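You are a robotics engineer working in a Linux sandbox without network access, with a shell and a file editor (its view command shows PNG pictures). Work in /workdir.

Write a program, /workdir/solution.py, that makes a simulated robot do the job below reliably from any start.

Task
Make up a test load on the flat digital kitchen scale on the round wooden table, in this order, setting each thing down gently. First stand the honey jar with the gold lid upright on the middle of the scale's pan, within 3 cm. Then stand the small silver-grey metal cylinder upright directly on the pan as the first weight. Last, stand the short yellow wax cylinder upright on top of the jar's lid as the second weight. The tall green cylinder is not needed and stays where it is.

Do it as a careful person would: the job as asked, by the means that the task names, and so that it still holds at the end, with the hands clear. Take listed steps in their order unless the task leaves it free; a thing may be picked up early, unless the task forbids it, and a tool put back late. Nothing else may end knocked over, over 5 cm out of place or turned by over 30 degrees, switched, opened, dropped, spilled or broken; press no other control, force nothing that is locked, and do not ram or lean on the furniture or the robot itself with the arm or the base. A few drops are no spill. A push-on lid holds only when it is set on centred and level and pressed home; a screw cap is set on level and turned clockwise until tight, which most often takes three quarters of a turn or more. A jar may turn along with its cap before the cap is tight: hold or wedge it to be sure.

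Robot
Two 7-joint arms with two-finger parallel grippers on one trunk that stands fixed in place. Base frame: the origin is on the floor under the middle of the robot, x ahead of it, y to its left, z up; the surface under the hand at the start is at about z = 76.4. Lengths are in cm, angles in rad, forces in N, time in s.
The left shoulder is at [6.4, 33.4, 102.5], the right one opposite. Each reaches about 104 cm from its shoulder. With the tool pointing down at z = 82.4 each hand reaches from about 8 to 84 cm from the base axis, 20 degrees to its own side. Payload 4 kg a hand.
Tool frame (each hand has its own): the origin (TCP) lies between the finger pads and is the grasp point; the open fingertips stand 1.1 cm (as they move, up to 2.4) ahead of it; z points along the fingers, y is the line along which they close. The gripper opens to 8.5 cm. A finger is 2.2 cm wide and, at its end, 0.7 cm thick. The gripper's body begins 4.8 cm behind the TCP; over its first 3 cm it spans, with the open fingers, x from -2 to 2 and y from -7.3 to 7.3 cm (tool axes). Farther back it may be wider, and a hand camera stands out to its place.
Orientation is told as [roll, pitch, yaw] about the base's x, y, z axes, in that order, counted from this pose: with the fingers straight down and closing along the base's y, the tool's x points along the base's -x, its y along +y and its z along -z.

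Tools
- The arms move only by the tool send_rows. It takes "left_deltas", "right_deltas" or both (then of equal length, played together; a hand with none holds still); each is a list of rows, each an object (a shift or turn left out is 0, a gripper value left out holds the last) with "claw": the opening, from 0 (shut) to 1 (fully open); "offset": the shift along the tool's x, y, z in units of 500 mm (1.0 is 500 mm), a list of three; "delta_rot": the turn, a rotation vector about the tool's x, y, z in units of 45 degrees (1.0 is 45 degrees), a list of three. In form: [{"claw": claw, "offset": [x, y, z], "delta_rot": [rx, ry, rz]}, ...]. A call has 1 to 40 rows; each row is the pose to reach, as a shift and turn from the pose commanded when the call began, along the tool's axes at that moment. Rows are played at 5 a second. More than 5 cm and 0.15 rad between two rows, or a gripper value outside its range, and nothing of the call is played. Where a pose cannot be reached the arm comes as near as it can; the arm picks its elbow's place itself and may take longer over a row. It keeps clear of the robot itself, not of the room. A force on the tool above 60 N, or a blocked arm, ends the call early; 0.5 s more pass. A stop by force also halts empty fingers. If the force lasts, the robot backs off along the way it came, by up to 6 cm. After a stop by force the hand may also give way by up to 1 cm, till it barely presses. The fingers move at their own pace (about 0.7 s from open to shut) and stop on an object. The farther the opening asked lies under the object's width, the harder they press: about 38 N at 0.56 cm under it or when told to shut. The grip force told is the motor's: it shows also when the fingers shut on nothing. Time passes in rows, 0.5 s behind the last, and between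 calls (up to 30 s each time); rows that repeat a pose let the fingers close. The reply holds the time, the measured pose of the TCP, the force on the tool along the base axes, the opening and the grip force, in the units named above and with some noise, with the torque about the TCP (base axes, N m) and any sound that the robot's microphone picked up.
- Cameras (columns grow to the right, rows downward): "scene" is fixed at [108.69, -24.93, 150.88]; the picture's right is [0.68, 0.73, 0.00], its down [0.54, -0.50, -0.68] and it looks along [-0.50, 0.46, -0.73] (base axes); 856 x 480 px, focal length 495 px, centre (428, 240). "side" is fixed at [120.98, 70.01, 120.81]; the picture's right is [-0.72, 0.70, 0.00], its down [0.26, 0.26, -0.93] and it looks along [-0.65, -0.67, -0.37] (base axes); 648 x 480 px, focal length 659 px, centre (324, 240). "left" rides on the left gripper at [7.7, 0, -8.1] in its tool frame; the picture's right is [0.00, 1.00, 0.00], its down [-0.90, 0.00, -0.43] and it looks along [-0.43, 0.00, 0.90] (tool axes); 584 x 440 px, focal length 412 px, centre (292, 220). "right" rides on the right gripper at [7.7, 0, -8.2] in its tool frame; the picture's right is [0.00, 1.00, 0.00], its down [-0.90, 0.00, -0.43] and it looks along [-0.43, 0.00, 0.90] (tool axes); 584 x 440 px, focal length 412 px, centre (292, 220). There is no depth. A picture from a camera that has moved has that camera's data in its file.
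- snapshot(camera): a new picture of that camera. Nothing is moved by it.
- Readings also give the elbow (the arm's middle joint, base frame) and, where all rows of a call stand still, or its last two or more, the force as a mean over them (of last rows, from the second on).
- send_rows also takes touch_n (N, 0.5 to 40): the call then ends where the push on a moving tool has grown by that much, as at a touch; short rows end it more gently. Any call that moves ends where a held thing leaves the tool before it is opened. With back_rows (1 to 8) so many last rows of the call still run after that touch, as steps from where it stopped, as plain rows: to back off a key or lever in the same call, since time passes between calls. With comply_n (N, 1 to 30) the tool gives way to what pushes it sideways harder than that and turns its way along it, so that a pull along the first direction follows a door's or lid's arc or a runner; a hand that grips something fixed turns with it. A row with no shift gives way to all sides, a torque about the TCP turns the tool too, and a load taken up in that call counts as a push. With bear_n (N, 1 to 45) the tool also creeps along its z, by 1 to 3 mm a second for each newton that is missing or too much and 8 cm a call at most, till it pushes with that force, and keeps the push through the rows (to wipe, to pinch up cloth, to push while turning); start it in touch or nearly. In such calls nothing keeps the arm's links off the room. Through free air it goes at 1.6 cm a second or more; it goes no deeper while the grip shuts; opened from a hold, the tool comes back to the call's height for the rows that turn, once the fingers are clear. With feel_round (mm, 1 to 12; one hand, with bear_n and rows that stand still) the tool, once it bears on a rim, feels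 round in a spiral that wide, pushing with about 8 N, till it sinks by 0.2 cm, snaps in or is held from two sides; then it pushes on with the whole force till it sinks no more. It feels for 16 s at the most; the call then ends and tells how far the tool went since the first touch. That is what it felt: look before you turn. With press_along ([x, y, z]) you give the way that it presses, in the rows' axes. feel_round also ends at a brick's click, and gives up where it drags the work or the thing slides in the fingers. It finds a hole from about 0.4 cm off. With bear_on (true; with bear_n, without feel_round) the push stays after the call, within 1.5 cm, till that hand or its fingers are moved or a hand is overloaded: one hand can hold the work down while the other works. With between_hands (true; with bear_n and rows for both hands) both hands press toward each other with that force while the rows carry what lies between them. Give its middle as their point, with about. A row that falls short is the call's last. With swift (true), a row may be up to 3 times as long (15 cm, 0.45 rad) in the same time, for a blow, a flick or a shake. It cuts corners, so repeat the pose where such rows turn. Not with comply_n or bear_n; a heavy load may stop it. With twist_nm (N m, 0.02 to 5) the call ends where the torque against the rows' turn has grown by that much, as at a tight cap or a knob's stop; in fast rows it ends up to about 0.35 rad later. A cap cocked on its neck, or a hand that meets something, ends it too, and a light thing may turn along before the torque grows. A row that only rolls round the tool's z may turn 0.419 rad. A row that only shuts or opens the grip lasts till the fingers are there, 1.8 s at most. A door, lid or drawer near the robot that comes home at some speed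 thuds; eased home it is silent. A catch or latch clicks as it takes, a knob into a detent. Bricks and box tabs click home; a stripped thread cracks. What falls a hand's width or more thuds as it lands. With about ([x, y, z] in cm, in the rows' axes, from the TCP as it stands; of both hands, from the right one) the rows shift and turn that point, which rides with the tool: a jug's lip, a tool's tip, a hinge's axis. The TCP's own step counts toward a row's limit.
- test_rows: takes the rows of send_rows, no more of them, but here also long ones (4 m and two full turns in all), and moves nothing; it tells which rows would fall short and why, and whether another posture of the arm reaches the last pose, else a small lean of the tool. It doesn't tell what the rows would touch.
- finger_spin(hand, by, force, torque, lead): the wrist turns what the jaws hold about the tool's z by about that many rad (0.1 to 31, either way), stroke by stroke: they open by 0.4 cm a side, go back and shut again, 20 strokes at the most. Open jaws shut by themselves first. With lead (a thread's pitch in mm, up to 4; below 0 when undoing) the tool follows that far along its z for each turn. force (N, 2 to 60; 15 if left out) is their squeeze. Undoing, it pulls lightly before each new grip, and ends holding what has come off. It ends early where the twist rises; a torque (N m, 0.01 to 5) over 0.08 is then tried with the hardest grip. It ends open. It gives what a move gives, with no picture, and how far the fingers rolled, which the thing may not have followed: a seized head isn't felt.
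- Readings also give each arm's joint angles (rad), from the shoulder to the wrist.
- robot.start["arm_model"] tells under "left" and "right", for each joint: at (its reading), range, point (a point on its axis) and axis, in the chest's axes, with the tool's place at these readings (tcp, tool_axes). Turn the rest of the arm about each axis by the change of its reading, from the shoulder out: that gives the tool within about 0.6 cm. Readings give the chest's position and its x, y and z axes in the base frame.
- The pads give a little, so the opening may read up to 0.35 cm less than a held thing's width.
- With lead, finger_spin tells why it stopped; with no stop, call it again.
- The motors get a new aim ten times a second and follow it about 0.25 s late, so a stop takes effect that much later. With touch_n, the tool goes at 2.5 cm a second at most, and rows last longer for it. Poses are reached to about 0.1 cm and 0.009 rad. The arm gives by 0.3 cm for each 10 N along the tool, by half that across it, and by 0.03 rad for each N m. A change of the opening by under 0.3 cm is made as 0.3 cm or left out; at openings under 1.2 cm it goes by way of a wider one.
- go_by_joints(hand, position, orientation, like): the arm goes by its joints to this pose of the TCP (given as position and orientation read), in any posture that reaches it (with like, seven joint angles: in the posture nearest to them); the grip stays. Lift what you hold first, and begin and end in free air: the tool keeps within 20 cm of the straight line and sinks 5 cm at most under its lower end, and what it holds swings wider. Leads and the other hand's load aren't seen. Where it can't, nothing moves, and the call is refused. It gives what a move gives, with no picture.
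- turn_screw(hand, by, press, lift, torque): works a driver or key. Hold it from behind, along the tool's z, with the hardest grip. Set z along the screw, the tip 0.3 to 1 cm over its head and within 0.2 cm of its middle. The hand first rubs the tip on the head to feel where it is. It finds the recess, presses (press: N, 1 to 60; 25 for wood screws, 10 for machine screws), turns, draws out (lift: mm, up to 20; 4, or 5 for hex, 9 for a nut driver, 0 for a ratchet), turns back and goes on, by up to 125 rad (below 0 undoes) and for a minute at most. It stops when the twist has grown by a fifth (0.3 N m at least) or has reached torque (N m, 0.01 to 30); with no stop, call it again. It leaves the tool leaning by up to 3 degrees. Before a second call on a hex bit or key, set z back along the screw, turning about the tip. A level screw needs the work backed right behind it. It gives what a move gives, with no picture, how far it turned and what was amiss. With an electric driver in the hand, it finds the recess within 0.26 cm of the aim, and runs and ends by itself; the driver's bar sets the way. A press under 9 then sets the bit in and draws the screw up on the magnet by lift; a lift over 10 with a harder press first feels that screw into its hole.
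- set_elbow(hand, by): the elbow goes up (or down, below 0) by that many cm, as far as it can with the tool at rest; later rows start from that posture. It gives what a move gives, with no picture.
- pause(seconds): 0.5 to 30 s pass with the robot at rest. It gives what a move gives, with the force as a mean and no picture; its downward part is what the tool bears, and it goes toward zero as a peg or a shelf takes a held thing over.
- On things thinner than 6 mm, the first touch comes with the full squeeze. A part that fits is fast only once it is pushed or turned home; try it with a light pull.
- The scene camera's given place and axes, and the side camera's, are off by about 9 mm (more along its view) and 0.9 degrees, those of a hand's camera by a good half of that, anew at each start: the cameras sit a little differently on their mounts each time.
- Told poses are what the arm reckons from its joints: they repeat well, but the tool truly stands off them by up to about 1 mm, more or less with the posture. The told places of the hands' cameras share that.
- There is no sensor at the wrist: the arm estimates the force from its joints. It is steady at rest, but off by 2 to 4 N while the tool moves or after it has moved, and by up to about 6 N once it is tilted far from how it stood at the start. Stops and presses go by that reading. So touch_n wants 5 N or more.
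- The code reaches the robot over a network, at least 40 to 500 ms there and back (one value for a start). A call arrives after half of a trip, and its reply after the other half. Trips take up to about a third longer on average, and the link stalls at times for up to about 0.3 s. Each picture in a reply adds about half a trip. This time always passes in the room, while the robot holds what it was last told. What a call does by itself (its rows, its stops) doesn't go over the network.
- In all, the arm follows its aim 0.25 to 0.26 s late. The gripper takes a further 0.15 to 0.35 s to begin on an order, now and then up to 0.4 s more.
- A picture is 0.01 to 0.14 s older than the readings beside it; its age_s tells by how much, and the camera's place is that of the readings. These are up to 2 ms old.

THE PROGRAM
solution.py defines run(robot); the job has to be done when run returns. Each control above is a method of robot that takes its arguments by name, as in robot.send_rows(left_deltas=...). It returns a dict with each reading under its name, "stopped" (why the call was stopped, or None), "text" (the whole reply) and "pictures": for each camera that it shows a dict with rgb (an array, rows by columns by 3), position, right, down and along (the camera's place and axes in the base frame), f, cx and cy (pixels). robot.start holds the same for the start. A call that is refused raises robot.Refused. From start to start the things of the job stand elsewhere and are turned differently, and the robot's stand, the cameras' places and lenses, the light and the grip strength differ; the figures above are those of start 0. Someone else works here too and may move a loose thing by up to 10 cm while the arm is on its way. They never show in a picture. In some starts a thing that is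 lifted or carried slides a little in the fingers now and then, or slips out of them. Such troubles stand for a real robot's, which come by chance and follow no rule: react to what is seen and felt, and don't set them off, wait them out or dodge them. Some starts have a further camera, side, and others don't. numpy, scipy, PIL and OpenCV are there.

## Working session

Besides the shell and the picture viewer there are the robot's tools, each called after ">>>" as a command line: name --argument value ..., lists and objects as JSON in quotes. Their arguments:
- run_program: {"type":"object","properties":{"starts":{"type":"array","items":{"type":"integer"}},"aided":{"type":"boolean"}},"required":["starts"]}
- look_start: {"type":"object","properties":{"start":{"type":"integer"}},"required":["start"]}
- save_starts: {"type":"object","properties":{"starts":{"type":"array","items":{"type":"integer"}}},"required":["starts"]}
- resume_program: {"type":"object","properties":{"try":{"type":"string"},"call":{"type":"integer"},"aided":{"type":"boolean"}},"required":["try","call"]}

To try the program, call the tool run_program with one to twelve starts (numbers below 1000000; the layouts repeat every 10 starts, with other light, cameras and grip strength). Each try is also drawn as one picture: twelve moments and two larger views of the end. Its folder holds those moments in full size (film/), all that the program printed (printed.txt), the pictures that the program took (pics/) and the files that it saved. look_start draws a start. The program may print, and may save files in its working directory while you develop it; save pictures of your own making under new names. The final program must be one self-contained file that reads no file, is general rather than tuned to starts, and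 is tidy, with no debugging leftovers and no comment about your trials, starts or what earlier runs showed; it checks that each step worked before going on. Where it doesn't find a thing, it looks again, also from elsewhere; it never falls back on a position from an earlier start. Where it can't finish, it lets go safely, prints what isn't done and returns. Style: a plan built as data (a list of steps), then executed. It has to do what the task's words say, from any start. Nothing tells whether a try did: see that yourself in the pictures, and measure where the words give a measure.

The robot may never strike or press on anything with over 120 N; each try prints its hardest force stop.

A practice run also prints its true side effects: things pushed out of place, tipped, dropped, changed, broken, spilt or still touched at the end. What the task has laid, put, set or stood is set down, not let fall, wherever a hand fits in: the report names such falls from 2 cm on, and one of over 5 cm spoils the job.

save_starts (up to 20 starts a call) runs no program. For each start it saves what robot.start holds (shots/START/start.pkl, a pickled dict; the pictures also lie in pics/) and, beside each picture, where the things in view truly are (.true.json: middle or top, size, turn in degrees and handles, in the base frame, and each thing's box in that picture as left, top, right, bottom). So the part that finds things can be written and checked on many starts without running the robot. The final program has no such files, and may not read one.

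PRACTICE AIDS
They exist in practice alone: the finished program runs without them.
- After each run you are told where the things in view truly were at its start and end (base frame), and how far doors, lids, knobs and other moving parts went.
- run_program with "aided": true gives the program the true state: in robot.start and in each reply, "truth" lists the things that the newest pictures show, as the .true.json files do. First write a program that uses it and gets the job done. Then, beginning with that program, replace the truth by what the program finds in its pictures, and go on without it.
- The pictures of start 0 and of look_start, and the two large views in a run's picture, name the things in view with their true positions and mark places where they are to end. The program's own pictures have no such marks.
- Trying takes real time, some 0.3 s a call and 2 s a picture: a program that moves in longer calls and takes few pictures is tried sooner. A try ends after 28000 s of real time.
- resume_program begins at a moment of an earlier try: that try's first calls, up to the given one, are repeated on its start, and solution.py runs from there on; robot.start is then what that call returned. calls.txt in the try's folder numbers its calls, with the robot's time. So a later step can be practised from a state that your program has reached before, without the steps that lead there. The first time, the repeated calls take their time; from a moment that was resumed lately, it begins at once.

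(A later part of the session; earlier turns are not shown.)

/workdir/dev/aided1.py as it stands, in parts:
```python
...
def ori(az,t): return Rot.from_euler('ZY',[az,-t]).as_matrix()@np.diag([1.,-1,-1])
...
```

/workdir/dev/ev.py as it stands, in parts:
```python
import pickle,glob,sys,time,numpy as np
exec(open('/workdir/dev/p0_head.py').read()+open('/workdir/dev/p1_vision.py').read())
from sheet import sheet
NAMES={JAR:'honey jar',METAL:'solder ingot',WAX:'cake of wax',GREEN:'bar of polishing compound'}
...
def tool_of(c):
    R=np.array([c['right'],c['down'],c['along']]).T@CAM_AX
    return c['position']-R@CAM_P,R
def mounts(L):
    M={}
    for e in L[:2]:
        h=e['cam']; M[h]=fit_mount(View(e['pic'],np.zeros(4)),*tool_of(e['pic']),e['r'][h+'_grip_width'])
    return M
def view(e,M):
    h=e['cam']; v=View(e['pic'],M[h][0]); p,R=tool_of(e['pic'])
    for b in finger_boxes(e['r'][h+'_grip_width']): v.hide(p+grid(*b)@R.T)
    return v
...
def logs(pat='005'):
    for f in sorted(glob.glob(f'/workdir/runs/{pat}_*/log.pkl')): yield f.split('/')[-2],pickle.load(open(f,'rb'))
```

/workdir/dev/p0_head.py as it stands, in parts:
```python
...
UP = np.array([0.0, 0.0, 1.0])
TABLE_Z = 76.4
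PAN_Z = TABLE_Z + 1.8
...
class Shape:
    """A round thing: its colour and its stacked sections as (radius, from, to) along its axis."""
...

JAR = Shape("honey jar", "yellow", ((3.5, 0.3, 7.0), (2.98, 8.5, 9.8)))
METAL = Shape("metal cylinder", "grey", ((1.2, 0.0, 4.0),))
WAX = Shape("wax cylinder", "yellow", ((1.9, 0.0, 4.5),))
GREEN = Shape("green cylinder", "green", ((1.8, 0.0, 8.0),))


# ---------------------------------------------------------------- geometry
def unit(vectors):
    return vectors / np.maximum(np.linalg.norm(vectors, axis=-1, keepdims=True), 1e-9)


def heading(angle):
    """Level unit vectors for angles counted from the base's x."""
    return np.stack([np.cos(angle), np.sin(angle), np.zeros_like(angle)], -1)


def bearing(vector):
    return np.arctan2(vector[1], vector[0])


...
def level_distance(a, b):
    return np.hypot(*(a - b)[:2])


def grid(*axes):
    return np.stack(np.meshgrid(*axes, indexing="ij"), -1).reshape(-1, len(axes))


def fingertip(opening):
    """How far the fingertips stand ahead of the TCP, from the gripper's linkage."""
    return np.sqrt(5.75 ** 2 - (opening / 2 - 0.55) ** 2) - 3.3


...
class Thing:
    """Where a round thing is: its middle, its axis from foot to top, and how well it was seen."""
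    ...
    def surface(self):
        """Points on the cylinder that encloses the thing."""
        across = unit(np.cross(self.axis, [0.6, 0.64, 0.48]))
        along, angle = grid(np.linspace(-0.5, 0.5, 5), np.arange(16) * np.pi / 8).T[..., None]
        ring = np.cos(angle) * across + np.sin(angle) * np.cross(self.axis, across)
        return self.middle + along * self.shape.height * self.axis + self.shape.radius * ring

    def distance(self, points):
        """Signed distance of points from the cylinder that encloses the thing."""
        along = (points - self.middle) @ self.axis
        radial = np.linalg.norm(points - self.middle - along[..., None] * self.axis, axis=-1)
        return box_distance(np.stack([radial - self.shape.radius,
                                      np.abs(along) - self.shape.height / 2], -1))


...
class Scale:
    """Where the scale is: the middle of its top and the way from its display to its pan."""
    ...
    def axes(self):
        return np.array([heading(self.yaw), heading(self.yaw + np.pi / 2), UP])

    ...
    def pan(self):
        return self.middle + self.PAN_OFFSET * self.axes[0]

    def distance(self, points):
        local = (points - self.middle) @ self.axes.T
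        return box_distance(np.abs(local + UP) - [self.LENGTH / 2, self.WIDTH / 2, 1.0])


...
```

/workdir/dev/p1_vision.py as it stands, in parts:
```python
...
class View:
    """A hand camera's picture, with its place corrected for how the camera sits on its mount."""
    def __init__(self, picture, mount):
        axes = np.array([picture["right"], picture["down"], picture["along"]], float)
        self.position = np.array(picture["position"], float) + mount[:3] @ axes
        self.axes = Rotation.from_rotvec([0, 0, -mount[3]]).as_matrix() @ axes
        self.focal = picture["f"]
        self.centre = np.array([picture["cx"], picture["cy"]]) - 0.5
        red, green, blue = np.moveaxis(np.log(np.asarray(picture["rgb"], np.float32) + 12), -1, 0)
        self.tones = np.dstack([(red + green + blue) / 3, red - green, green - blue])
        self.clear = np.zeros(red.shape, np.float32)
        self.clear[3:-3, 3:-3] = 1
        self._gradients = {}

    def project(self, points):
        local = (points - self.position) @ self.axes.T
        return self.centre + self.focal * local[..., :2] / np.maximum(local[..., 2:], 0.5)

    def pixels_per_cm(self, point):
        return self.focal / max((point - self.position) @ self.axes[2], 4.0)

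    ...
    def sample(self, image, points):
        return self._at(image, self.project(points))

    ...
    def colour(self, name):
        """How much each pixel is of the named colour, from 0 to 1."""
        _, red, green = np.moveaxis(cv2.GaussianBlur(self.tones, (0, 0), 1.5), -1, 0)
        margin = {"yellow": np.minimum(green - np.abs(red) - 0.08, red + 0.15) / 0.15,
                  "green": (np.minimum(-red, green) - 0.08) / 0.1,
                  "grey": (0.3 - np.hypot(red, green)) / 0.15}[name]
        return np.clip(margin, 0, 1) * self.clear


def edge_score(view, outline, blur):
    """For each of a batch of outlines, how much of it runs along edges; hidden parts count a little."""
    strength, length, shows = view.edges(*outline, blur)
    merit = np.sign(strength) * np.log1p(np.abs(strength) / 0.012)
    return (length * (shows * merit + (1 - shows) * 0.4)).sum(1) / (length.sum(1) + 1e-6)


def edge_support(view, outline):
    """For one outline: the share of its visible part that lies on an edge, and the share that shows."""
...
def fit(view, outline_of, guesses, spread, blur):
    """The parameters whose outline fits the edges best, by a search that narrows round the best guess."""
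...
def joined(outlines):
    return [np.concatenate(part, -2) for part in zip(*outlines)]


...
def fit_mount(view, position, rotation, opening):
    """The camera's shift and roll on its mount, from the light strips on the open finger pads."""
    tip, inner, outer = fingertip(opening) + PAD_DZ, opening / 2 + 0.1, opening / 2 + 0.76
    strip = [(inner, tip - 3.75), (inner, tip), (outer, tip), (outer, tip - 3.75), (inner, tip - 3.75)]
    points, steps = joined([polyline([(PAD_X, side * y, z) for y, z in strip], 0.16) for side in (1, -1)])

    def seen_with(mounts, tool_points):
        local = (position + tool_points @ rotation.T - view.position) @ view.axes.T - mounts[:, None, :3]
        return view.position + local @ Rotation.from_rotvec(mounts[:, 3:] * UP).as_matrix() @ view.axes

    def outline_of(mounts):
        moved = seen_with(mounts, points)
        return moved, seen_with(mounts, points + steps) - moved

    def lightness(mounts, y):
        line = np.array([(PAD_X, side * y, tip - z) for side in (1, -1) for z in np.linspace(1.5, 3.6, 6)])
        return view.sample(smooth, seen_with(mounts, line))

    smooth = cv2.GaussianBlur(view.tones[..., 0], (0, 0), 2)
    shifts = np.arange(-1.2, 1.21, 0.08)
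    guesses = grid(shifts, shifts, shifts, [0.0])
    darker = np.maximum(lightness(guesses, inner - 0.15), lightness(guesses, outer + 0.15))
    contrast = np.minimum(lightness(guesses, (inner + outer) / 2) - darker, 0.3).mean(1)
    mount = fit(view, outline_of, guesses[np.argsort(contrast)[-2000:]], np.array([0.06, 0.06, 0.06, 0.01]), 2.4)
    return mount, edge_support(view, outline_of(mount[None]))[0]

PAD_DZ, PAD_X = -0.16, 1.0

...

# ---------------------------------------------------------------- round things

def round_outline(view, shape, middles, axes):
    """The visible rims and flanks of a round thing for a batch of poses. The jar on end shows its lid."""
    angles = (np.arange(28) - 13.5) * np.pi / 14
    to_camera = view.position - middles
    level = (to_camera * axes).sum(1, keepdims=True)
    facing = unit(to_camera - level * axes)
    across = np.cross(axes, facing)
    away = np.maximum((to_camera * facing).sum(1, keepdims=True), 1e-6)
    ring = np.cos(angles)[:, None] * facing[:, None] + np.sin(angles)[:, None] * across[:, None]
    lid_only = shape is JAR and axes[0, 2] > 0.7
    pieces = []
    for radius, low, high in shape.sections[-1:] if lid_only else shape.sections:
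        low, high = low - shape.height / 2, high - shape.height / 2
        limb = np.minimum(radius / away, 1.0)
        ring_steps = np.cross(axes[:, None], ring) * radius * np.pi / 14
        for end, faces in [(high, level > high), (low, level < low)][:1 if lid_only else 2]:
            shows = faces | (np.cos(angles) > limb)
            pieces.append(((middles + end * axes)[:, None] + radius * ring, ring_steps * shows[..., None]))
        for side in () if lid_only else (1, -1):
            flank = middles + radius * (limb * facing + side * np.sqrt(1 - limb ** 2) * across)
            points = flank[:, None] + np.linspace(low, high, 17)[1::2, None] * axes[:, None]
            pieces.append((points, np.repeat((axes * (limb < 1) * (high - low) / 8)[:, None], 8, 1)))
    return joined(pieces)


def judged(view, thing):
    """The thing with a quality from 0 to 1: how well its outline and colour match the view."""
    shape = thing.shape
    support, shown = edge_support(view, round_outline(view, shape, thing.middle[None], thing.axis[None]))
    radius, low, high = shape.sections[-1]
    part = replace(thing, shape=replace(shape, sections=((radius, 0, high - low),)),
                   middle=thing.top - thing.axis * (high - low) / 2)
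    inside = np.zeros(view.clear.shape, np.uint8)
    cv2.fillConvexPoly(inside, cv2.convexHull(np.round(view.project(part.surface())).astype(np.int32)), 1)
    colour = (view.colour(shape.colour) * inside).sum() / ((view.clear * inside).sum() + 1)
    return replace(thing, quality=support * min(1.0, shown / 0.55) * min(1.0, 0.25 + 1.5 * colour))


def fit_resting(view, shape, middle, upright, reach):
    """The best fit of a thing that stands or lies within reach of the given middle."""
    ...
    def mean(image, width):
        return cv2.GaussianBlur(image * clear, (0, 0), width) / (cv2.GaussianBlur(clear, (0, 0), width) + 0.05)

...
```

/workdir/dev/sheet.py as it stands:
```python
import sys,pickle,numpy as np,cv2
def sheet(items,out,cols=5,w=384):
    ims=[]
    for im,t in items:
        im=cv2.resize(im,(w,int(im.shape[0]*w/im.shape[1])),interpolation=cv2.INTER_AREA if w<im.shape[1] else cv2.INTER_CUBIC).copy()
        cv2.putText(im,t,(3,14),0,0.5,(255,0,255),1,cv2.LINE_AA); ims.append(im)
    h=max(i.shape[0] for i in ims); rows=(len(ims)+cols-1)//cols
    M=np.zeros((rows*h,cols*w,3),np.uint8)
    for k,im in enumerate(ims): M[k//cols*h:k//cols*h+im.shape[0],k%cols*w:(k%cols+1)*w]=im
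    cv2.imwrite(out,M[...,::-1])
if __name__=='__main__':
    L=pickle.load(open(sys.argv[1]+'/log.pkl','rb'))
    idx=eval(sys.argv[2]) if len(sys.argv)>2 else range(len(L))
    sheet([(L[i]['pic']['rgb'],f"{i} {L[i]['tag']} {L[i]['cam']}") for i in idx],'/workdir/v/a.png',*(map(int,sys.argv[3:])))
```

View /workdir/v/a.png

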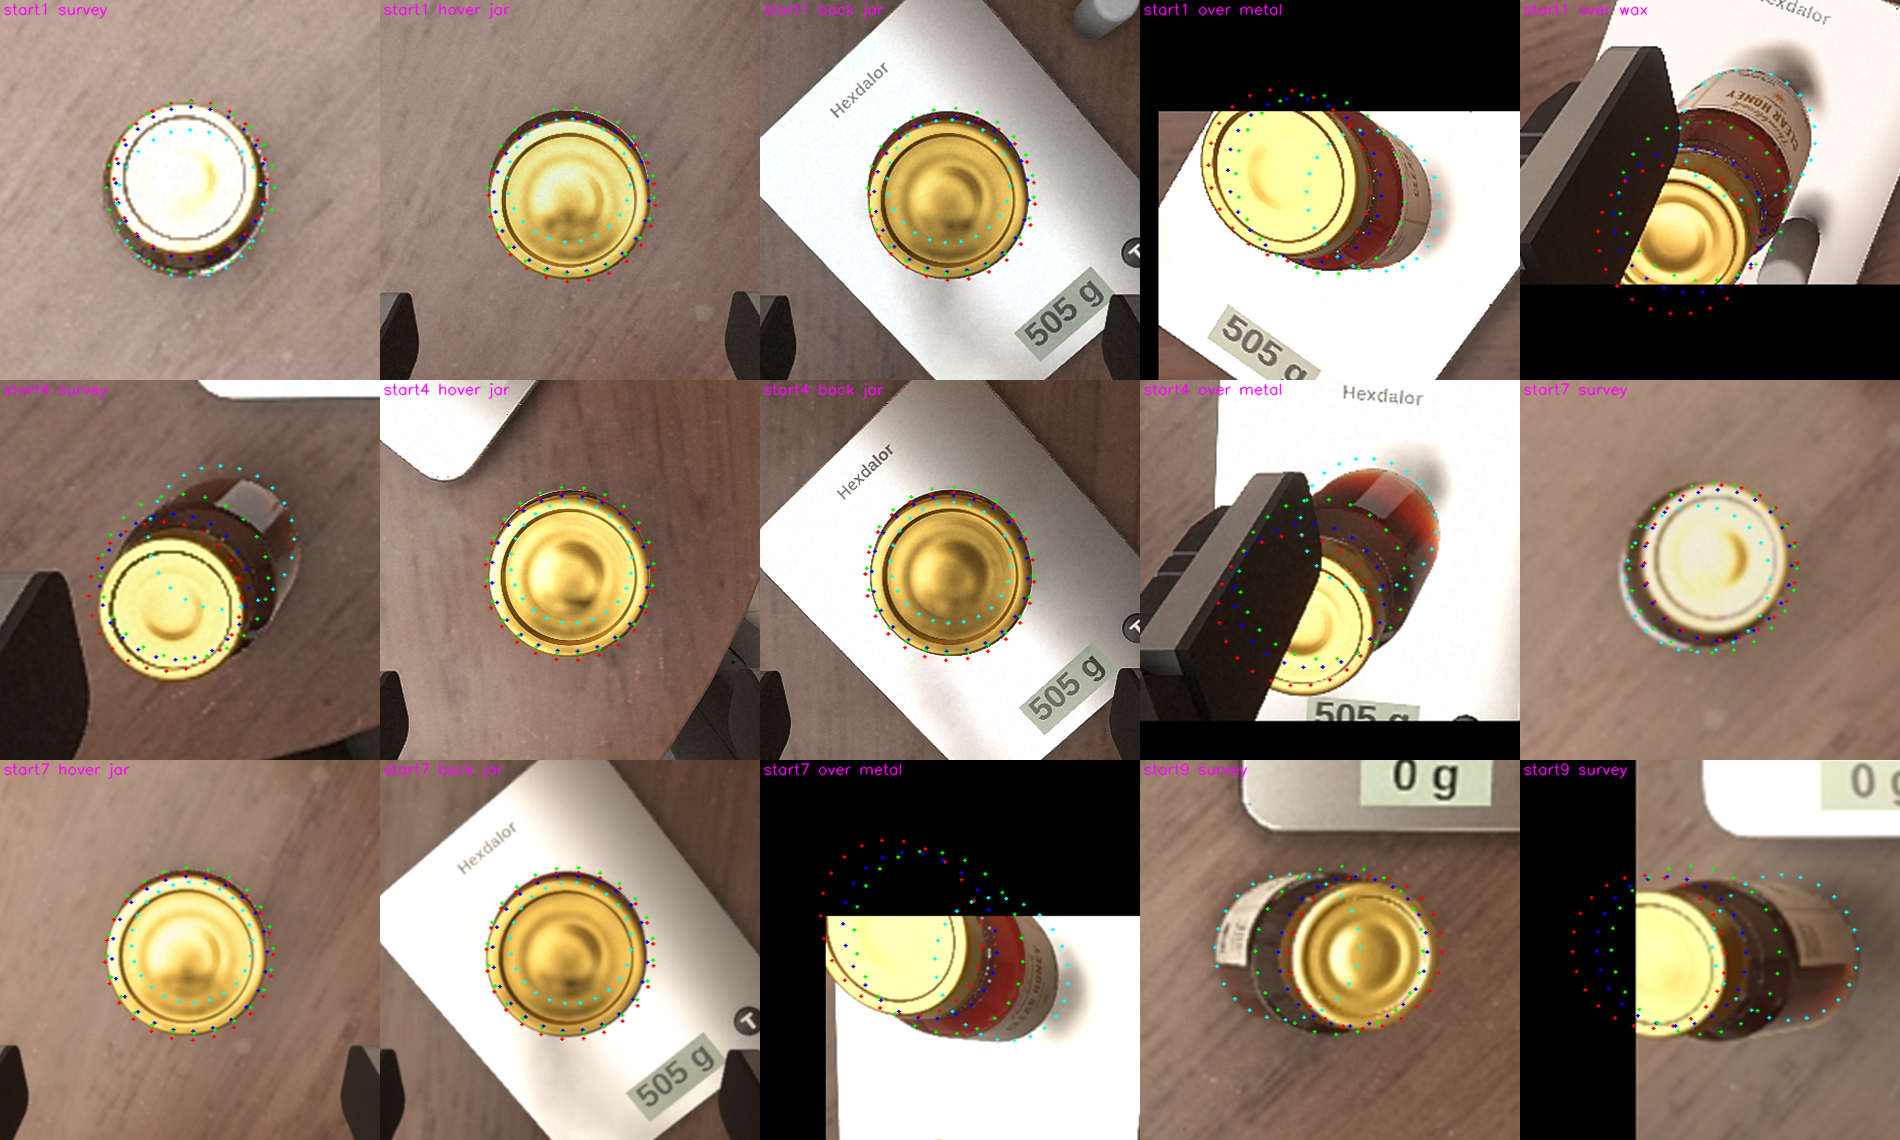

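```bash
cd /workdir/dev; cat > t5.py <<'E'
from ev import *
import ev
data=[]
for n,L in logs():
    M=mounts(L)
    for e in L:
        if e['cam'] not in M or e['tag'] not in('survey','over jar','hover jar','back jar','down jar','up jar','up metal'): continue
        v=view(e,M)
        for t in e['truth']:
            if t['name']=='honey jar':
                f=np.array([*t['centre'][:2],t['foot_top_z'][0]])
                if e['tag']=='down jar' or v.sample(v.clear,(f+UP*9.8)[None,None])[0,0]: data.append((e['tag'],v,f))
for r,z in ((2.8,9.8),(2.85,9.8),(2.9,9.8),(2.85,9.6),(2.9,9.6),(2.95,9.6)):
    ev.JAR=J=Shape('j','yellow',((3.45,.3,6.8),(r,8.5,z))); R={}
    for tag,v,f in data:
        th=fit_resting(v,J,f+UP*z/2+[.4,-.3,0],True,2); d=th.foot-f; az=bearing(v.axes[0])+np.pi/2
        R.setdefault(tag,[]).append([d@heading(az),d@heading(az+np.pi/2),th.quality])
    print(r,z,' | '.join(f"{k[:8]} {np.mean(np.array(a)[:,0]):.2f} {np.abs(np.array(a)[:,:2]).max():.2f} q{np.min(np.array(a)[:,2]):.2f}/{np.mean(np.array(a)[:,2]):.2f}" for k,a in R.items()))
E
python3 t5.py
```

```text
2.8 9.8 survey -0.01 1.31 q0.40/0.83 | over jar 0.12 1.13 q0.55/0.91 | hover ja 0.06 0.91 q0.68/0.93 | down jar 0.15 1.15 q0.28/0.69 | back jar 0.16 0.83 q0.64/0.84 | up jar 0.18 1.18 q0.71/0.88 | up metal 0.01 0.32 q0.75/0.93
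2.85 9.8 survey -0.01 1.29 q0.42/0.84 | over jar 0.10 1.05 q0.58/0.92 | hover ja 0.06 0.96 q0.75/0.94 | down jar 0.10 1.05 q0.44/0.72 | back jar 0.18 0.86 q0.61/0.81 | up jar 0.31 1.22 q0.64/0.85 | up metal -0.30 0.67 q0.73/0.87
2.9 9.8 survey -0.02 1.28 q0.43/0.83 | over jar 0.06 1.05 q0.51/0.89 | hover ja 0.08 0.87 q0.64/0.90 | down jar -0.05 0.54 q0.40/0.67 | back jar 0.15 0.92 q0.64/0.89 | up jar 0.32 1.12 q0.57/0.84 | up metal -0.33 0.72 q0.86/0.90
2.85 9.6 survey -0.00 1.33 q0.42/0.83 | over jar 0.12 1.14 q0.56/0.92 | hover ja 0.05 0.98 q0.76/0.94 | down jar 0.15 1.12 q0.27/0.65 | back jar 0.20 0.81 q0.67/0.85 | up jar 0.30 1.22 q0.71/0.87 | up metal -0.16 0.48 q0.76/0.88
2.9 9.6 survey -0.01 1.31 q0.42/0.83 | over jar 0.09 1.05 q0.51/0.93 | hover ja 0.05 1.01 q0.70/0.93 | down jar -0.00 1.13 q0.40/0.66 | back jar 0.17 0.86 q0.54/0.78 | up jar 0.34 1.12 q0.56/0.86 | up metal -0.31 0.70 q0.82/0.89
2.95 9.6 survey -0.00 1.31 q0.42/0.79 | over jar 0.05 1.04 q0.44/0.83 | hover ja 0.06 0.86 q0.47/0.84 | down jar 0.17 1.51 q0.40/0.65 | back jar 0.13 0.90 q0.72/0.90 | up jar 0.26 1.11 q0.61/0.78 | up metal -0.35 0.72 q0.79/0.86
```

```bash
cd /workdir/dev; cat > t6.py <<'E'
from ev import *
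import ev
ev.JAR=J=Shape('j','yellow',((3.45,.3,6.8),(2.85,8.5,9.8)))
P=[]
for n,L in logs():
    M=mounts(L)
    for e in L:
        if e['tag'] not in('hover jar','over jar','back jar','up jar'): continue
        v=view(e,M); t=[t for t in e['truth'] if t['name']=='honey jar'][0]; f=np.array([*t['centre'][:2],t['foot_top_z'][0]])
        th=fit_resting(v,J,f+UP*4.9+[.4,-.3,0],True,2); d=np.linalg.norm(th.foot-f)
        th2=fit_resting(v,J,f+UP*4.9,True,0.1)
        sc=[edge_score(v,round_outline(v,J,x.middle[None],x.axis[None]),1.2)[0] for x in (th,th2)]
        if d>0.35: print(n,e['tag'],round(d,2),round(np.linalg.norm(th2.foot-f),2),np.round(sc,2))
        elif e['tag']=='hover jar':
            rs=np.arange(2.0,3.2,0.05); pts=th.top+rs[:,None,None]*heading(np.arange(90)*np.pi/45)
            P.append(v.sample(v.tones,pts).mean(1))
for r,p in zip(rs,np.mean(P,0)): print(f'{r:.2f}',p.round(2),end='; ')
E
python3 t6.py
```

```text
005_start1 back jar 0.36 0.36 [2.84 2.83]
005_start11 over jar 1.39 1.4 [2.57 2.89]
005_start11 hover jar 1.07 1.0 [2.55 2.64]
005_start11 back jar 1.06 1.06 [2.75 2.75]
005_start11 up jar 1.53 1.14 [2.91 3.02]
005_start12 over jar 0.38 0.38 [3.18 3.18]
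005_start12 back jar 0.46 0.47 [2.64 2.59]
005_start12 up jar 0.57 0.57 [2.96 2.96]
005_start5 up jar 0.43 0.43 [3.08 3.07]
005_start6 up jar 0.45 0.45 [2.84 2.84]
005_start7 up jar 0.37 0.37 [2.85 2.86]
005_start8 up jar 0.46 0.45 [2.95 2.95]
005_start9 up jar 0.36 0.37 [2.99 3.  ]
2.00 [5.29 0.07 0.47]; 2.05 [5.3  0.07 0.47]; 2.10 [5.32 0.07 0.48]; 2.15 [5.33 0.07 0.48]; 2.20 [5.34 0.07 0.48]; 2.25 [5.28 0.1  0.5 ]; 2.30 [4.87 0.21 0.76]; 2.35 [4.65 0.27 0.9 ]; 2.40 [4.89 0.19 0.7 ]; 2.45 [5.24 0.08 0.48]; 2.50 [5.39 0.04 0.4 ]; 2.55 [5.37 0.05 0.42]; 2.60 [5.35 0.07 0.43]; 2.65 [5.31 0.08 0.45]; 2.70 [5.26 0.1  0.46]; 2.75 [5.09 0.14 0.52]; 2.80 [4.92 0.19 0.54]; 2.85 [4.81 0.23 0.44]; 2.90 [4.7  0.25 0.35]; 2.95 [4.69 0.24 0.22]; 3.00 [4.74 0.22 0.16]; 3.05 [4.79 0.2  0.15]; 3.10 [4.83 0.19 0.14]; 3.15 [4.87 0.18 0.13]; 3.20 [4.89 0.18 0.12]; 
```

```bash
cd /workdir/dev; cat > t7.py <<'E'
from ev import *
items=[]
for n,L in logs():
    if n[4:] not in('start11','start3'): continue
    M=mounts(L)
    for e in (L[0],L[2],L[1]):
        h=e['cam']; v=view(e,M); p,R=tool_of(e['pic']); w=e['r'][h+'_grip_width']; print(n,h,M[h])
        im=(255*(e['pic']['rgb']/255.)**0.6).astype(np.uint8); t=fingertip(w)-0.16
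        for s in (1,-1):
            for y in (w/2+.1,w/2+.76):
                for z in np.linspace(t,t-3.75,6): cv2.circle(im,tuple(int(x*16) for x in v.project(p+R@[1.0,s*y,z])),20,(0,255,0),-1,cv2.LINE_AA,4)
        items.append((im[250:],n+h))
sheet(items,'../v/a.png',2,876)
E
python3 t7.py
```

```text
005_start11 left (array([-0.85895695, -0.42755739, -0.47630326,  0.00932953]), np.float64(0.6164078403039893))
005_start11 left (array([-0.85895695, -0.42755739, -0.47630326,  0.00932953]), np.float64(0.6164078403039893))
005_start11 right (array([-1.68946161e-01, -1.39734168e-01, -6.48080379e-05, -3.80290204e-03]), np.float64(0.8055140739540577))
005_start3 left (array([-0.50477731, -0.34096549,  0.38116217, -0.01801087]), np.float64(0.7560206984215313))
005_start3 left (array([-0.50477731, -0.34096549,  0.38116217, -0.01801087]), np.float64(0.7560206984215313))
005_start3 right (array([-0.23898343,  0.13371146, -0.31389907, -0.01444939]), np.float64(0.6732764470078281))
```

View /workdir/v/a.png

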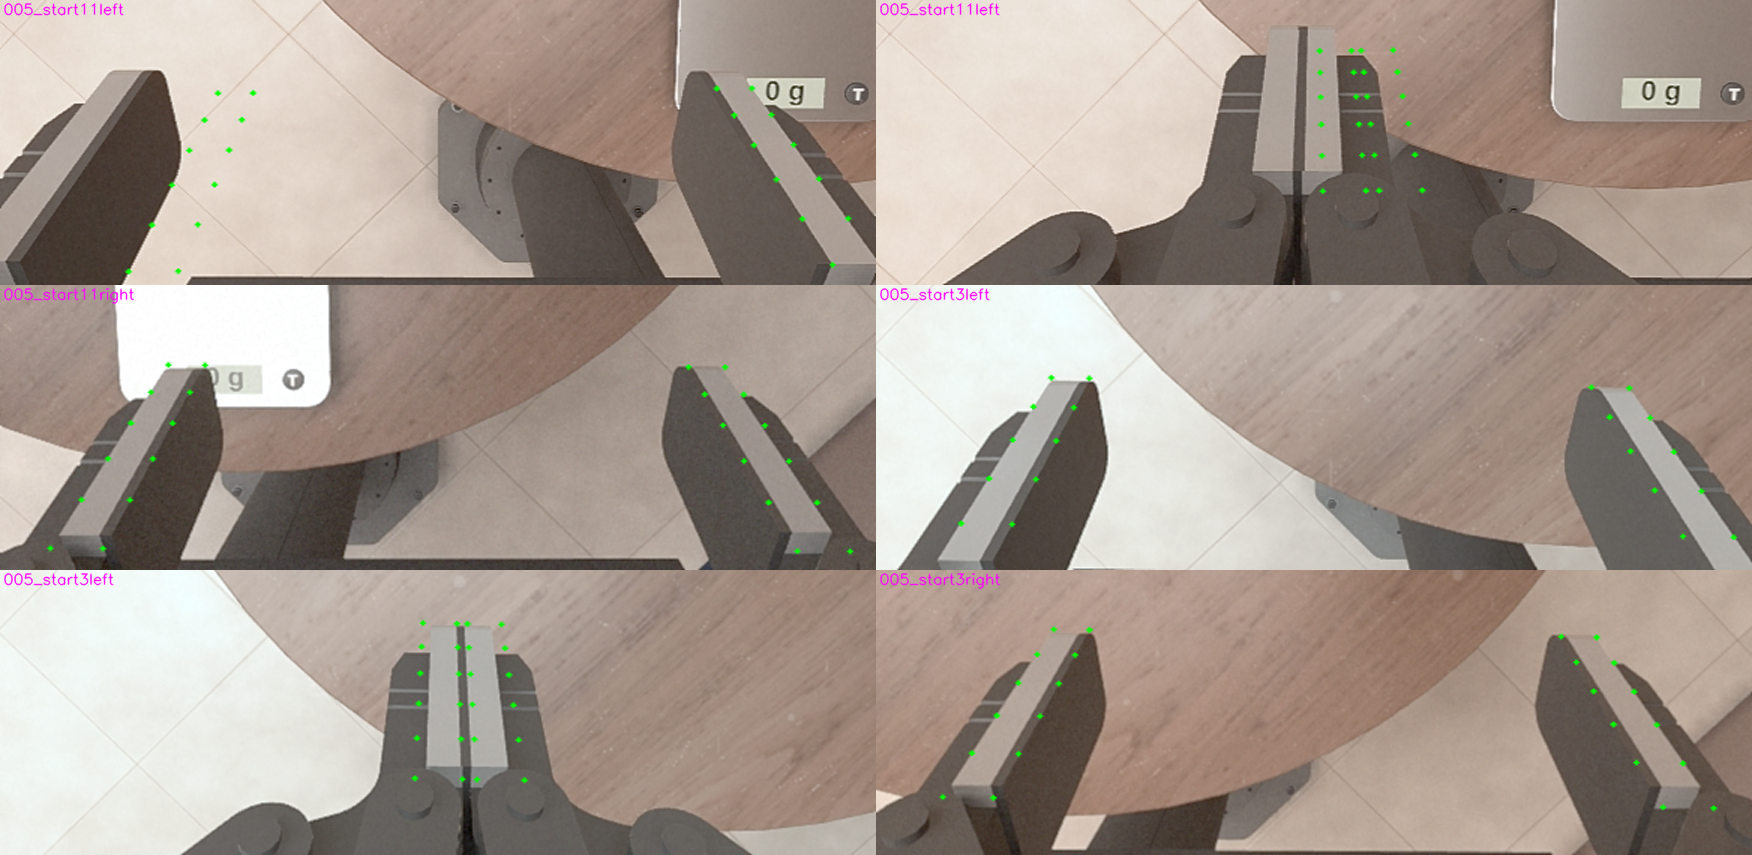

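```bash
cd /workdir/dev; cat > t8.py <<'E'
from ev import *
from scipy.optimize import minimize
def outline(v,e,m,g,dz):
    h=e['cam']; w=e['r'][h+'_grip_width']; p,R=tool_of(e['pic']); t=fingertip(w)+dz
    i,o,Ln=w/2+g[0],w/2+g[1],g[2]
    def pl(s):
        c=np.array([(1.1,s*y,z) for y,z in [(i,t-Ln),(i,t),(o,t),(o,t-Ln),(i,t-Ln)]])
        P=np.vstack([np.linspace(a,b,n,endpoint=False) for a,b,n in zip(c,c[1:],(20,5,20,5))]+[c[-1]]); return (P[1:]+P[:-1])/2,np.diff(P,axis=0)
    P,S=joined([pl(1),pl(-1)])
    f=lambda X: v.position+((p+X@R.T-v.position)@v.axes.T-m[:3])@Rotation.from_rotvec(m[3]*UP).as_matrix()@v.axes
    return f(P)[None],(f(P+S)-f(P))[None]
out=[]
for n,L in logs():
    M=mounts(L)
    es=[L[1],L[3]]+[e for e in L if e['tag']=='hover metal' and e['cam']=='right'][:1]
    if len(es)<3: continue
    vs=[View(e['pic'],np.zeros(4)) for e in es]
    x=np.r_[M['right'][0]+[0,-.1,.1,0],0.12,0.66,3.6,0,0]
    for b in (4,2.4,1.2):
        f=lambda x:-sum(edge_score(v,outline(v,e,x[:4],x[4:7],dz),b)[0] for v,e,dz in zip(vs,es,(0,x[7],x[8])))
        r=minimize(f,x,method='Nelder-Mead',options=dict(initial_simplex=np.vstack([x,x+np.diag([.05,.05,.05,.005,.03,.03,.08,.05,.05])]),maxfev=700,adaptive=True)); x=r.x
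    print(n,np.round(x[:3]-M['right'][0][:3],2),np.round(x[4:],2),round(r.fun/3,2)); out.append(x)
print(np.median(out,0).round(3))
E
python3 t8.py
```

```text
005_start1 [ 0.05 -0.05  0.51] [ 0.09  0.56  3.39 -0.08 -0.04] -2.8
005_start10 [ 0.04 -0.05  0.53] [ 0.08  0.56  3.41 -0.06 -0.04] -2.71
005_start11 [ 0.1  -0.09  0.5 ] [ 0.08  0.57  3.38 -0.07 -0.03] -2.77
005_start12 [ 0.03 -0.05  0.55] [ 0.08  0.57  3.36 -0.07 -0.05] -2.66
005_start2 [ 0.06 -0.09  0.54] [ 0.08  0.57  3.35 -0.07 -0.04] -2.71
005_start3 [ 0.07 -0.09  0.57] [ 0.08  0.57  3.33 -0.08 -0.04] -2.66
005_start4 [ 0.11 -0.14  0.68] [ 0.08  0.56  3.37 -0.09  0.  ] -2.77
005_start5 [ 0.04 -0.06  0.43] [ 0.07  0.57  3.37 -0.08 -0.05] -2.61
005_start6 [ 0.02 -0.19  0.8 ] [ 0.08  0.56  3.32 -0.08 -0.03] -2.89
005_start7 [ 0.14 -0.12  0.65] [ 0.07  0.57  3.39 -0.05 -0.17] -2.69
005_start8 [ 0.05 -0.06  0.58] [ 0.08  0.57  3.37 -0.05 -0.03] -2.75
[ 1.800e-02 -1.440e-01  7.720e-01  2.000e-03  8.000e-02  5.680e-01
  3.373e+00 -7.200e-02 -3.700e-02]
```

```bash
cd /workdir/dev; python3 - <<'E'
s=open('p1_vision.py').read()
s=s.replace("opening / 2 + 0.1, opening / 2 + 0.76","opening / 2 + 0.08, opening / 2 + 0.57").replace("tip - 3.75","tip - 3.37").replace("np.linspace(1.5, 3.6, 6)","np.linspace(1.3, 3.2, 6)")
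s=s.replace("PAD_DZ, PAD_X = -0.16, 1.0","PAD_DZ, PAD_X = -0.535, 1.26")
s=s.replace("darker, 0.3).mean(1)","darker, 0.3).reshape(-1, 2, 6).mean(2).min(1)").replace("[-2000:]","[-300:]")
open('p1_vision.py','w').write(s)
E
cat > t3.py <<'E'
from ev import *
from scipy.optimize import least_squares
np.set_printoptions(suppress=True,linewidth=200)
ALL=[]
for n,L in logs():
    M=mounts(L); O={'left':[],'right':[]}
    for e in L:
        if e['cam'] not in O or e['tag'].split()[0] not in('over','hover','down','survey','back','up','lift','carry'): continue
        v=view(e,M)
        for t in e['truth']:
            for sh,nm in NAMES.items():
                if t['name']==nm and t['tilt']==0 and sh is not JAR:
                    mid=np.array([*t['centre'][:2],t['foot_top_z'][0]+sh.height/2])
                    th=fit_resting(v,sh,mid,True,sh.sections[-1][0]/2)
                    if th.quality>0.62 and np.linalg.norm(th.middle-mid)<1.2: O[e['cam']].append(({k:x for k,x in e['pic'].items() if k!='rgb'},mid+UP*sh.height/4,v.project(th.middle+UP*sh.height/4)))
    for h in O: ALL.append((n,h,M[h],O[h]))
pickle.dump(ALL,open('bundle.pkl','wb'))
E
cat > t3b.py <<'E'
from ev import *
from scipy.optimize import least_squares
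np.set_printoptions(suppress=True,linewidth=200)
D=[]
for n,h,M,O in pickle.load(open('bundle.pkl','rb')):
    if len(O)<8: continue
    def res(m,full):
        r=[]
        for c,P,uv in O:
            ax=np.array([c['right'],c['down'],c['along']]); d=Rotation.from_rotvec(-m[3:6]).as_matrix()@(ax@(P-c['position'])-m[:3]); x=d[:2]/d[2]
            r+=list((np.array([291.5,219.5])+c['f']*x*(1+full*(m[6]+m[7]*x@x))-uv)*d[2]/c['f']/0.06)
        return np.r_[r,m[:3]/0.4,m[3:6]/0.008,m[6:]/0.05]
    a=least_squares(res,np.zeros(8),loss='soft_l1',args=(0,)); s=least_squares(res,np.zeros(8),loss='soft_l1',args=(1,))
    print(n,h,len(O),round(a.cost,1),round(s.cost,1),s.x[6:].round(3),round(M[1],2))
    D.append(np.r_[a.x[:6],M[0]])
D=np.array(D)
print('true mean',D[:,:6].mean(0).round(3),'sd',D[:,:6].std(0).round(3))
eq=D[:,:3]+np.cross(D[:,3:6],[0,2.2,9.5])
d=D[:,6:9]-eq; print('finger-true',d.mean(0).round(3),d.std(0).round(3),'roll',(D[:,9]-D[:,5]).std())
E
python3 t3.py; python3 t3b.py
```

```text
005_start1 left 13 4.7 3.6 [-0.007  0.003] 0.99
005_start1 right 18 12.1 12.0 [ 0.001 -0.008] 1.0
005_start10 left 8 5.2 5.1 [0.001 0.007] 1.0
005_start10 right 18 24.8 24.8 [-0.002  0.004] 1.0
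005_start11 left 10 6.8 4.3 [ 0.017 -0.002] 0.97
005_start11 right 20 11.7 11.5 [ 0.001 -0.004] 1.0
005_start12 left 10 4.6 3.6 [-0.005  0.02 ] 1.0
005_start12 right 8 2.4 1.9 [ 0.007 -0.006] 1.0
005_start2 left 22 14.6 13.7 [-0.007  0.005] 1.0
005_start2 right 10 2.7 2.4 [ 0.007 -0.006] 1.0
005_start3 right 9 2.4 2.3 [ 0.002 -0.007] 1.0
005_start4 right 23 13.3 13.3 [-0.    -0.001] 1.0
005_start5 right 12 7.4 4.5 [-0.001  0.018] 1.0
005_start6 left 13 4.7 4.6 [0.001 0.002] 0.95
005_start7 left 8 2.9 2.7 [ 0.004 -0.001] 1.0
005_start7 right 16 11.0 10.5 [ 0.009 -0.005] 1.0
005_start8 right 10 3.4 3.0 [0.002 0.007] 1.0
005_start9 left 27 17.0 15.7 [-0.005  0.013] 1.0
true mean [ 0.072 -0.091  0.206 -0.001  0.001  0.   ] sd [0.255 0.279 0.468 0.006 0.004 0.007]
finger-true [ 0.025 -0.008 -0.065] [0.094 0.059 0.06 ] roll 0.0034733585051971725
```

```bash
cd /workdir/dev
python3 - <<'E'
s=open('p0_head.py').read()
s=s.replace("((3.5, 0.3, 7.0), (2.98, 8.5, 9.8))","((3.45, 0.4, 6.8), (2.83, 8.5, 9.8))")
s=s.replace('''GREEN = Shape("green cylinder", "green", ((1.8, 0.0, 8.0),))
''','''GREEN = Shape("green cylinder", "green", ((1.8, 0.0, 8.0),))
LID_GROOVE = (2.28, 2.42)
''')
open('p0_head.py','w').write(s)
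s=open('p1_vision.py').read()
a=s.index("# ---------------------------------------------------------------- round things")
s=s[:a]+'''# ---------------------------------------------------------------- round things

def round_outline(view, shape, middles, axes, whole=True):
    """The visible rims and flanks of a round thing for a batch of poses, or its top face alone."""
    angles = (np.arange(28) - 13.5) * np.pi / 14
    to_camera = view.position - middles
    level = (to_camera * axes).sum(1, keepdims=True)
    facing = unit(to_camera - level * axes)
    across = np.cross(axes, facing)
    away = np.maximum((to_camera * facing).sum(1, keepdims=True), 1e-6)
    ring = np.cos(angles)[:, None] * facing[:, None] + np.sin(angles)[:, None] * across[:, None]
    ring_steps = np.cross(axes[:, None], ring) * np.pi / 14

    def rim(radius, height, shows):
        return (middles + height * axes)[:, None] + radius * ring, radius * ring_steps * shows[..., None]

    top = shape.height / 2
    pieces = [rim(radius, top, level > top + 0.5 * away) for radius in LID_GROOVE if shape is JAR]
    if not whole:
        return joined(pieces + [rim(shape.sections[-1][0], top, level > top)])
    for radius, low, high in shape.sections:
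        low, high = low - top, high - top
        limb = np.minimum(radius / away, 1.0)
        near_side = np.cos(angles) > limb
        pieces.append(rim(radius, low, near_side | (level < low)))
        if high == top:
            pieces.append(rim(radius, high, near_side | (level > high)))
        for side in (1, -1):
            flank = middles + radius * (limb * facing + side * np.sqrt(1 - limb ** 2) * across)
            points = flank[:, None] + np.linspace(low, high, 17)[1::2, None] * axes[:, None]
            pieces.append((points, np.repeat((axes * (limb < 1) * (high - low) / 8)[:, None], 8, 1)))
    return joined(pieces)


def judged(view, thing, whole=True):
    """The thing with a quality from 0 to 1: how well its outline and colour match the view."""
    shape = thing.shape
    support, shown = edge_support(view, round_outline(view, shape, thing.middle[None], thing.axis[None], whole))
    radius, low, high = shape.sections[-1]
    part = Thing(replace(shape, sections=((radius, 0, high - low),)),
                 thing.top - thing.axis * (high - low) / 2, thing.axis)
    hull = cv2.convexHull(np.round(view.project(part.surface())).astype(np.int32))
    inside = cv2.fillConvexPoly(np.zeros_like(view.clear), hull, 1)
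    colour = (view.colour(shape.colour) * inside).sum() / ((view.clear * inside).sum() + 1)
    return replace(thing, quality=support * min(1.0, shown / 0.55) * min(1.0, 0.25 + 1.5 * colour))


def fit_resting(view, shape, spot, upright, reach):
    """The best fit of a thing that stands or lies with its coloured part within reach of a spot."""
    def pose_of(params):
        middles = np.c_[params[:, :2], np.full(len(params), spot[2])]
        if upright:
            return middles + UP * shape.height / 2, np.tile(UP, (len(params), 1))
        axes = heading(params[:, 2])
        return middles + UP * shape.radius - axes * shape.sections[-1][1] / 2, axes

    whole = shape is not JAR or not upright
    step = min(shape.radius / 5, 0.4)
    offsets = np.arange(-round(reach / step), round(reach / step) + 1) * step
    ranges = [spot[0] + offsets, spot[1] + offsets]
    if not upright:
        ranges.append(np.radians(np.arange(0, 360 if shape is JAR else 180, 12)))
    blur = 0.6 * max(2, round(step * view.pixels_per_cm(spot + UP * shape.radius)))
    best = fit(view, lambda params: round_outline(view, shape, *pose_of(params), whole), grid(*ranges),
               np.array([step / 2, step / 2, 0.1])[:len(ranges)], blur)
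    middles, axes = pose_of(best[None])
    return judged(view, Thing(shape, middles[0], axes[0]), whole)


def refit(view, thing, reach=1.0):
    """The best fit of a thing near where it is believed to be."""
    shape = thing.shape
    if thing.upright:
        return fit_resting(view, shape, thing.foot, True, reach)
    spot = thing.middle - UP * shape.radius + thing.axis * shape.sections[-1][1] / 2
    seen = fit_resting(view, shape, spot, False, reach)
    return replace(seen, axis=-seen.axis) if shape is not JAR and seen.axis @ thing.axis < 0 else seen


def fit_held(view, thing, rotation):
    """The best fit of a held thing, which can slide and swing only between the pads."""
    def pose_of(params):
        swung = Rotation.from_rotvec(params[:, 2:] * rotation[:, 1]).apply(thing.axis)
        return thing.middle + params[:, :2] @ rotation[:, ::2].T, swung

    shifts = np.arange(-1.5, 1.51, 0.25)
    best = fit(view, lambda params: round_outline(view, thing.shape, *pose_of(params)),
               grid(shifts, shifts, np.arange(-0.4, 0.41, 0.1)), np.array([0.15, 0.15, 0.06]), 3.6)
    middles, axes = pose_of(best[None])
    return judged(view, Thing(thing.shape, middles[0], axes[0]))


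def colour_spots(view, shape, height):
    """Places at a height where the picture has a patch of the thing's colour and size, best first."""
    cell, size = 0.25, 401
    places = view.position * [1, 1, 0] + grid(*[(np.arange(size) - size // 2) * cell] * 2, [height])
    places = places.reshape(size, size, 3)
    radius = shape.sections[-1][0] / cell
    clear, colour = (view.sample(image, places) for image in (view.clear, view.colour(shape.colour)))

    def mean(image, width):
        return cv2.GaussianBlur(image * clear, (0, 0), width) / (cv2.GaussianBlur(clear, (0, 0), width) + 0.05)

    strength = mean(colour, 0.6 * radius)
    if shape.colour == "grey":
        light, red, green = np.moveaxis(view.sample(view.tones, places), -1, 0)
        duller, lighter = (mean(x, 0.5 * radius) - mean(x, 1.5 * radius) for x in (-red - green, light))
        strength = strength * (np.maximum(duller, 0) + 0.4 * np.abs(lighter)) * 5
    peaks = strength == cv2.dilate(strength, np.ones((2 * round(radius) + 1,) * 2))
    peaks &= strength * clear > 0.08
    return places[peaks][np.argsort(-strength[peaks])]


def find_round(view, shape, scale):
    """The best match for a thing, standing or lying, on the table or on the scale, or None."""
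    found = []
    for upright in (True, False):
        rise = (shape.sections[-1][1] + 2 * shape.height) / 3 if upright else shape.radius
        for spot in colour_spots(view, shape, TABLE_Z + rise)[:10 if shape.colour == "grey" else 3]:
            higher = view.position + (spot - view.position) * (
                (PAN_Z + rise - view.position[2]) / (spot[2] - view.position[2]))
            on_scale = scale is not None and scale.distance(higher - UP * rise) < 0.1
            spot = (higher if on_scale else spot) - UP * rise
            found.append(fit_resting(view, shape, spot, upright, min(shape.radius, 2.0)))
    return max(found, key=lambda thing: thing.quality + 0.05 * thing.upright, default=None)
'''
s=s.replace('''        self._gradients = {}
''','''        self._gradients = {}
        self._hues = np.moveaxis(cv2.GaussianBlur(self.tones, (0, 0), 1.5), -1, 0)[1:]
''').replace("        _, red, green = np.moveaxis(cv2.GaussianBlur(self.tones, (0, 0), 1.5), -1, 0)\n","        red, green = self._hues\n")
open('p1_vision.py','w').write(s)
E
cat > t9.py <<'E'
from ev import *
from multiprocessing import Pool
def work(f):
    cv2.setNumThreads(1)
    n=f.split('/')[-2]; L=pickle.load(open(f,'rb')); M=mounts(L); out=[]
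    for i,e in enumerate(L):
        if e['cam'] not in M or e['tag'].split()[0] not in('survey','over','hover','up','lost'): continue
        v=view(e,M); pan=e['known'].get('pan'); sc=Scale(np.array(pan['top'])-[1.8,0,0],0.)
        for sh,k in ((JAR,'jar'),(METAL,'metal'),(WAX,'wax'),(GREEN,'green')):
            t=e['known'].get(k) or L[-1]['known'].get(k)
            if t is None: continue
            mid=np.array(t['centre'])
            if mid[2]>88: continue
            vis=v.sample(v.clear,Thing(sh,mid,UP).surface()[None]).mean()
            t0=time.time(); th=find_round(v,sh,sc); dt=time.time()-t0
            out.append((n,i,e['tag'],k,vis,th.quality if th else 0,level_distance(th.middle,mid) if th else 99,(th.upright==(t['tilt']<20)) if th else 0,dt,th))
    return out
if __name__=='__main__':
    R=sum(Pool(2).map(work,sorted(glob.glob('/workdir/runs/005_*/log.pkl'))),[])
    for k in('jar','metal','wax','green'):
        r=[x for x in R if x[3]==k]; vis=[x for x in r if x[4]>.9]; hit=[x for x in vis if x[6]<1.5 and x[7]]
        print(k,'visible',len(vis),'hit',len(hit),'q',np.percentile([x[5] for x in hit],[0,5,25,50]).round(2),'err',np.percentile([x[6] for x in hit],[50,95,100]).round(2),'t',np.mean([x[8] for x in r]).round(2))
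        print('   missed',[(x[0][4:],x[1],x[2],round(x[5],2),round(x[6],1),x[7]) for x in vis if x not in hit][:8])
        F=sorted([x for x in r if x[6]>1.5 or not x[7]],key=lambda x:-x[5])[:8]
        print('   false',[f"{x[0][4:]} {x[1]} {x[2]} vis{x[4]:.1f} q{x[5]:.2f} d{x[6]:.1f} {'U' if x[9].upright else 'L'}" for x in F])
    pickle.dump([x[:9]+((x[9].middle,x[9].axis) if x[9] else (None,None)) for x in R],open('t9.pkl','wb'))
E
time OMP_NUM_THREADS=1 OPENBLAS_NUM_THREADS=1 python3 t9.py 2>&1 | sed 's/np.float64//g; s/np.True_/T/g;s/np.False_/F/g'
```

```text
jar visible 71 hit 69 q [0.35 0.49 0.71 0.77] err [0.27 0.5  0.56] t 0.3
   missed [('start1', 0, 'survey', (0.46), (26.7), T), ('start2', 0, 'survey', (0.53), (49.3), F)]
   false ['start11 28 over wax vis0.5 q0.57 d0.3 L', 'start2 0 survey vis1.0 q0.53 d49.3 L', 'start6 5 survey vis0.0 q0.51 d15.6 L', 'start3 1 survey vis0.0 q0.49 d62.3 U', 'start1 0 survey vis1.0 q0.46 d26.7 U', 'start11 5 survey vis0.0 q0.46 d34.7 U', 'start1 5 survey vis0.0 q0.45 d34.5 U', 'start3 5 survey vis0.0 q0.43 d60.3 U']
metal visible 65 hit 52 q [0.76 0.84 0.98 1.  ] err [0.18 0.46 0.55] t 0.61
   missed [('start1', 27, 'up metal', (0.85), (7.9), F), ('start1', 38, 'up wax', (0.86), (7.9), F), ('start10', 27, 'up metal', (0.72), (7.7), F), ('start10', 38, 'up wax', (0.65), (7.7), F), ('start11', 27, 'up metal', (0.77), (7.7), F), ('start11', 38, 'up wax', (0.88), (6.8), F), ('start2', 27, 'up metal', (0.76), (7.8), F), ('start2', 38, 'up wax', (0.81), (7.8), F)]
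   false ['start5 0 survey vis0.0 q0.93 d29.9 U', 'start8 0 survey vis0.0 q0.92 d36.6 L', 'start10 0 survey vis0.1 q0.92 d29.0 L', 'start4 1 survey vis0.2 q0.92 d25.7 U', 'start7 27 up metal vis1.0 q0.90 d7.5 L', 'start9 16 up jar vis0.0 q0.90 d23.3 L', 'start6 16 up jar vis0.0 q0.90 d35.9 L', 'start12 4 survey vis0.0 q0.89 d67.7 L']
wax visible 55 hit 55 q [1. 1. 1. 1.] err [0.2  0.47 0.56] t 0.13
   missed []
   false ['start8 7 hover jar vis0.0 q0.88 d60.8 U', 'start9 0 survey vis0.0 q0.87 d20.2 L', 'start6 7 hover jar vis0.1 q0.82 d20.8 U', 'start5 6 over jar vis0.0 q0.80 d43.8 U', 'start2 7 hover jar vis0.0 q0.79 d44.0 U', 'start12 7 hover jar vis0.0 q0.79 d43.9 U', 'start4 16 up jar vis0.3 q0.79 d21.9 U', 'start5 0 survey vis0.0 q0.76 d43.3 U']
green visible 39 hit 39 q [1. 1. 1. 1.] err [0.22 0.43 0.5 ] t 0.06
   missed []
Traceback (most recent call last):
  File "/workdir/dev/t9.py", line 25, in <module>
    print('   false',[f"{x[0][4:]} {x[1]} {x[2]} vis{x[4]:.1f} q{x[5]:.2f} d{x[6]:.1f} {'U' if x[9].upright else 'L'}" for x in F])
                                                                                               ^^^^^^^^^^^^
AttributeError: 'NoneType' object has no attribute 'upright'
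real	1m25.364s
user	2m40.565s
sys	0m5.793s
```

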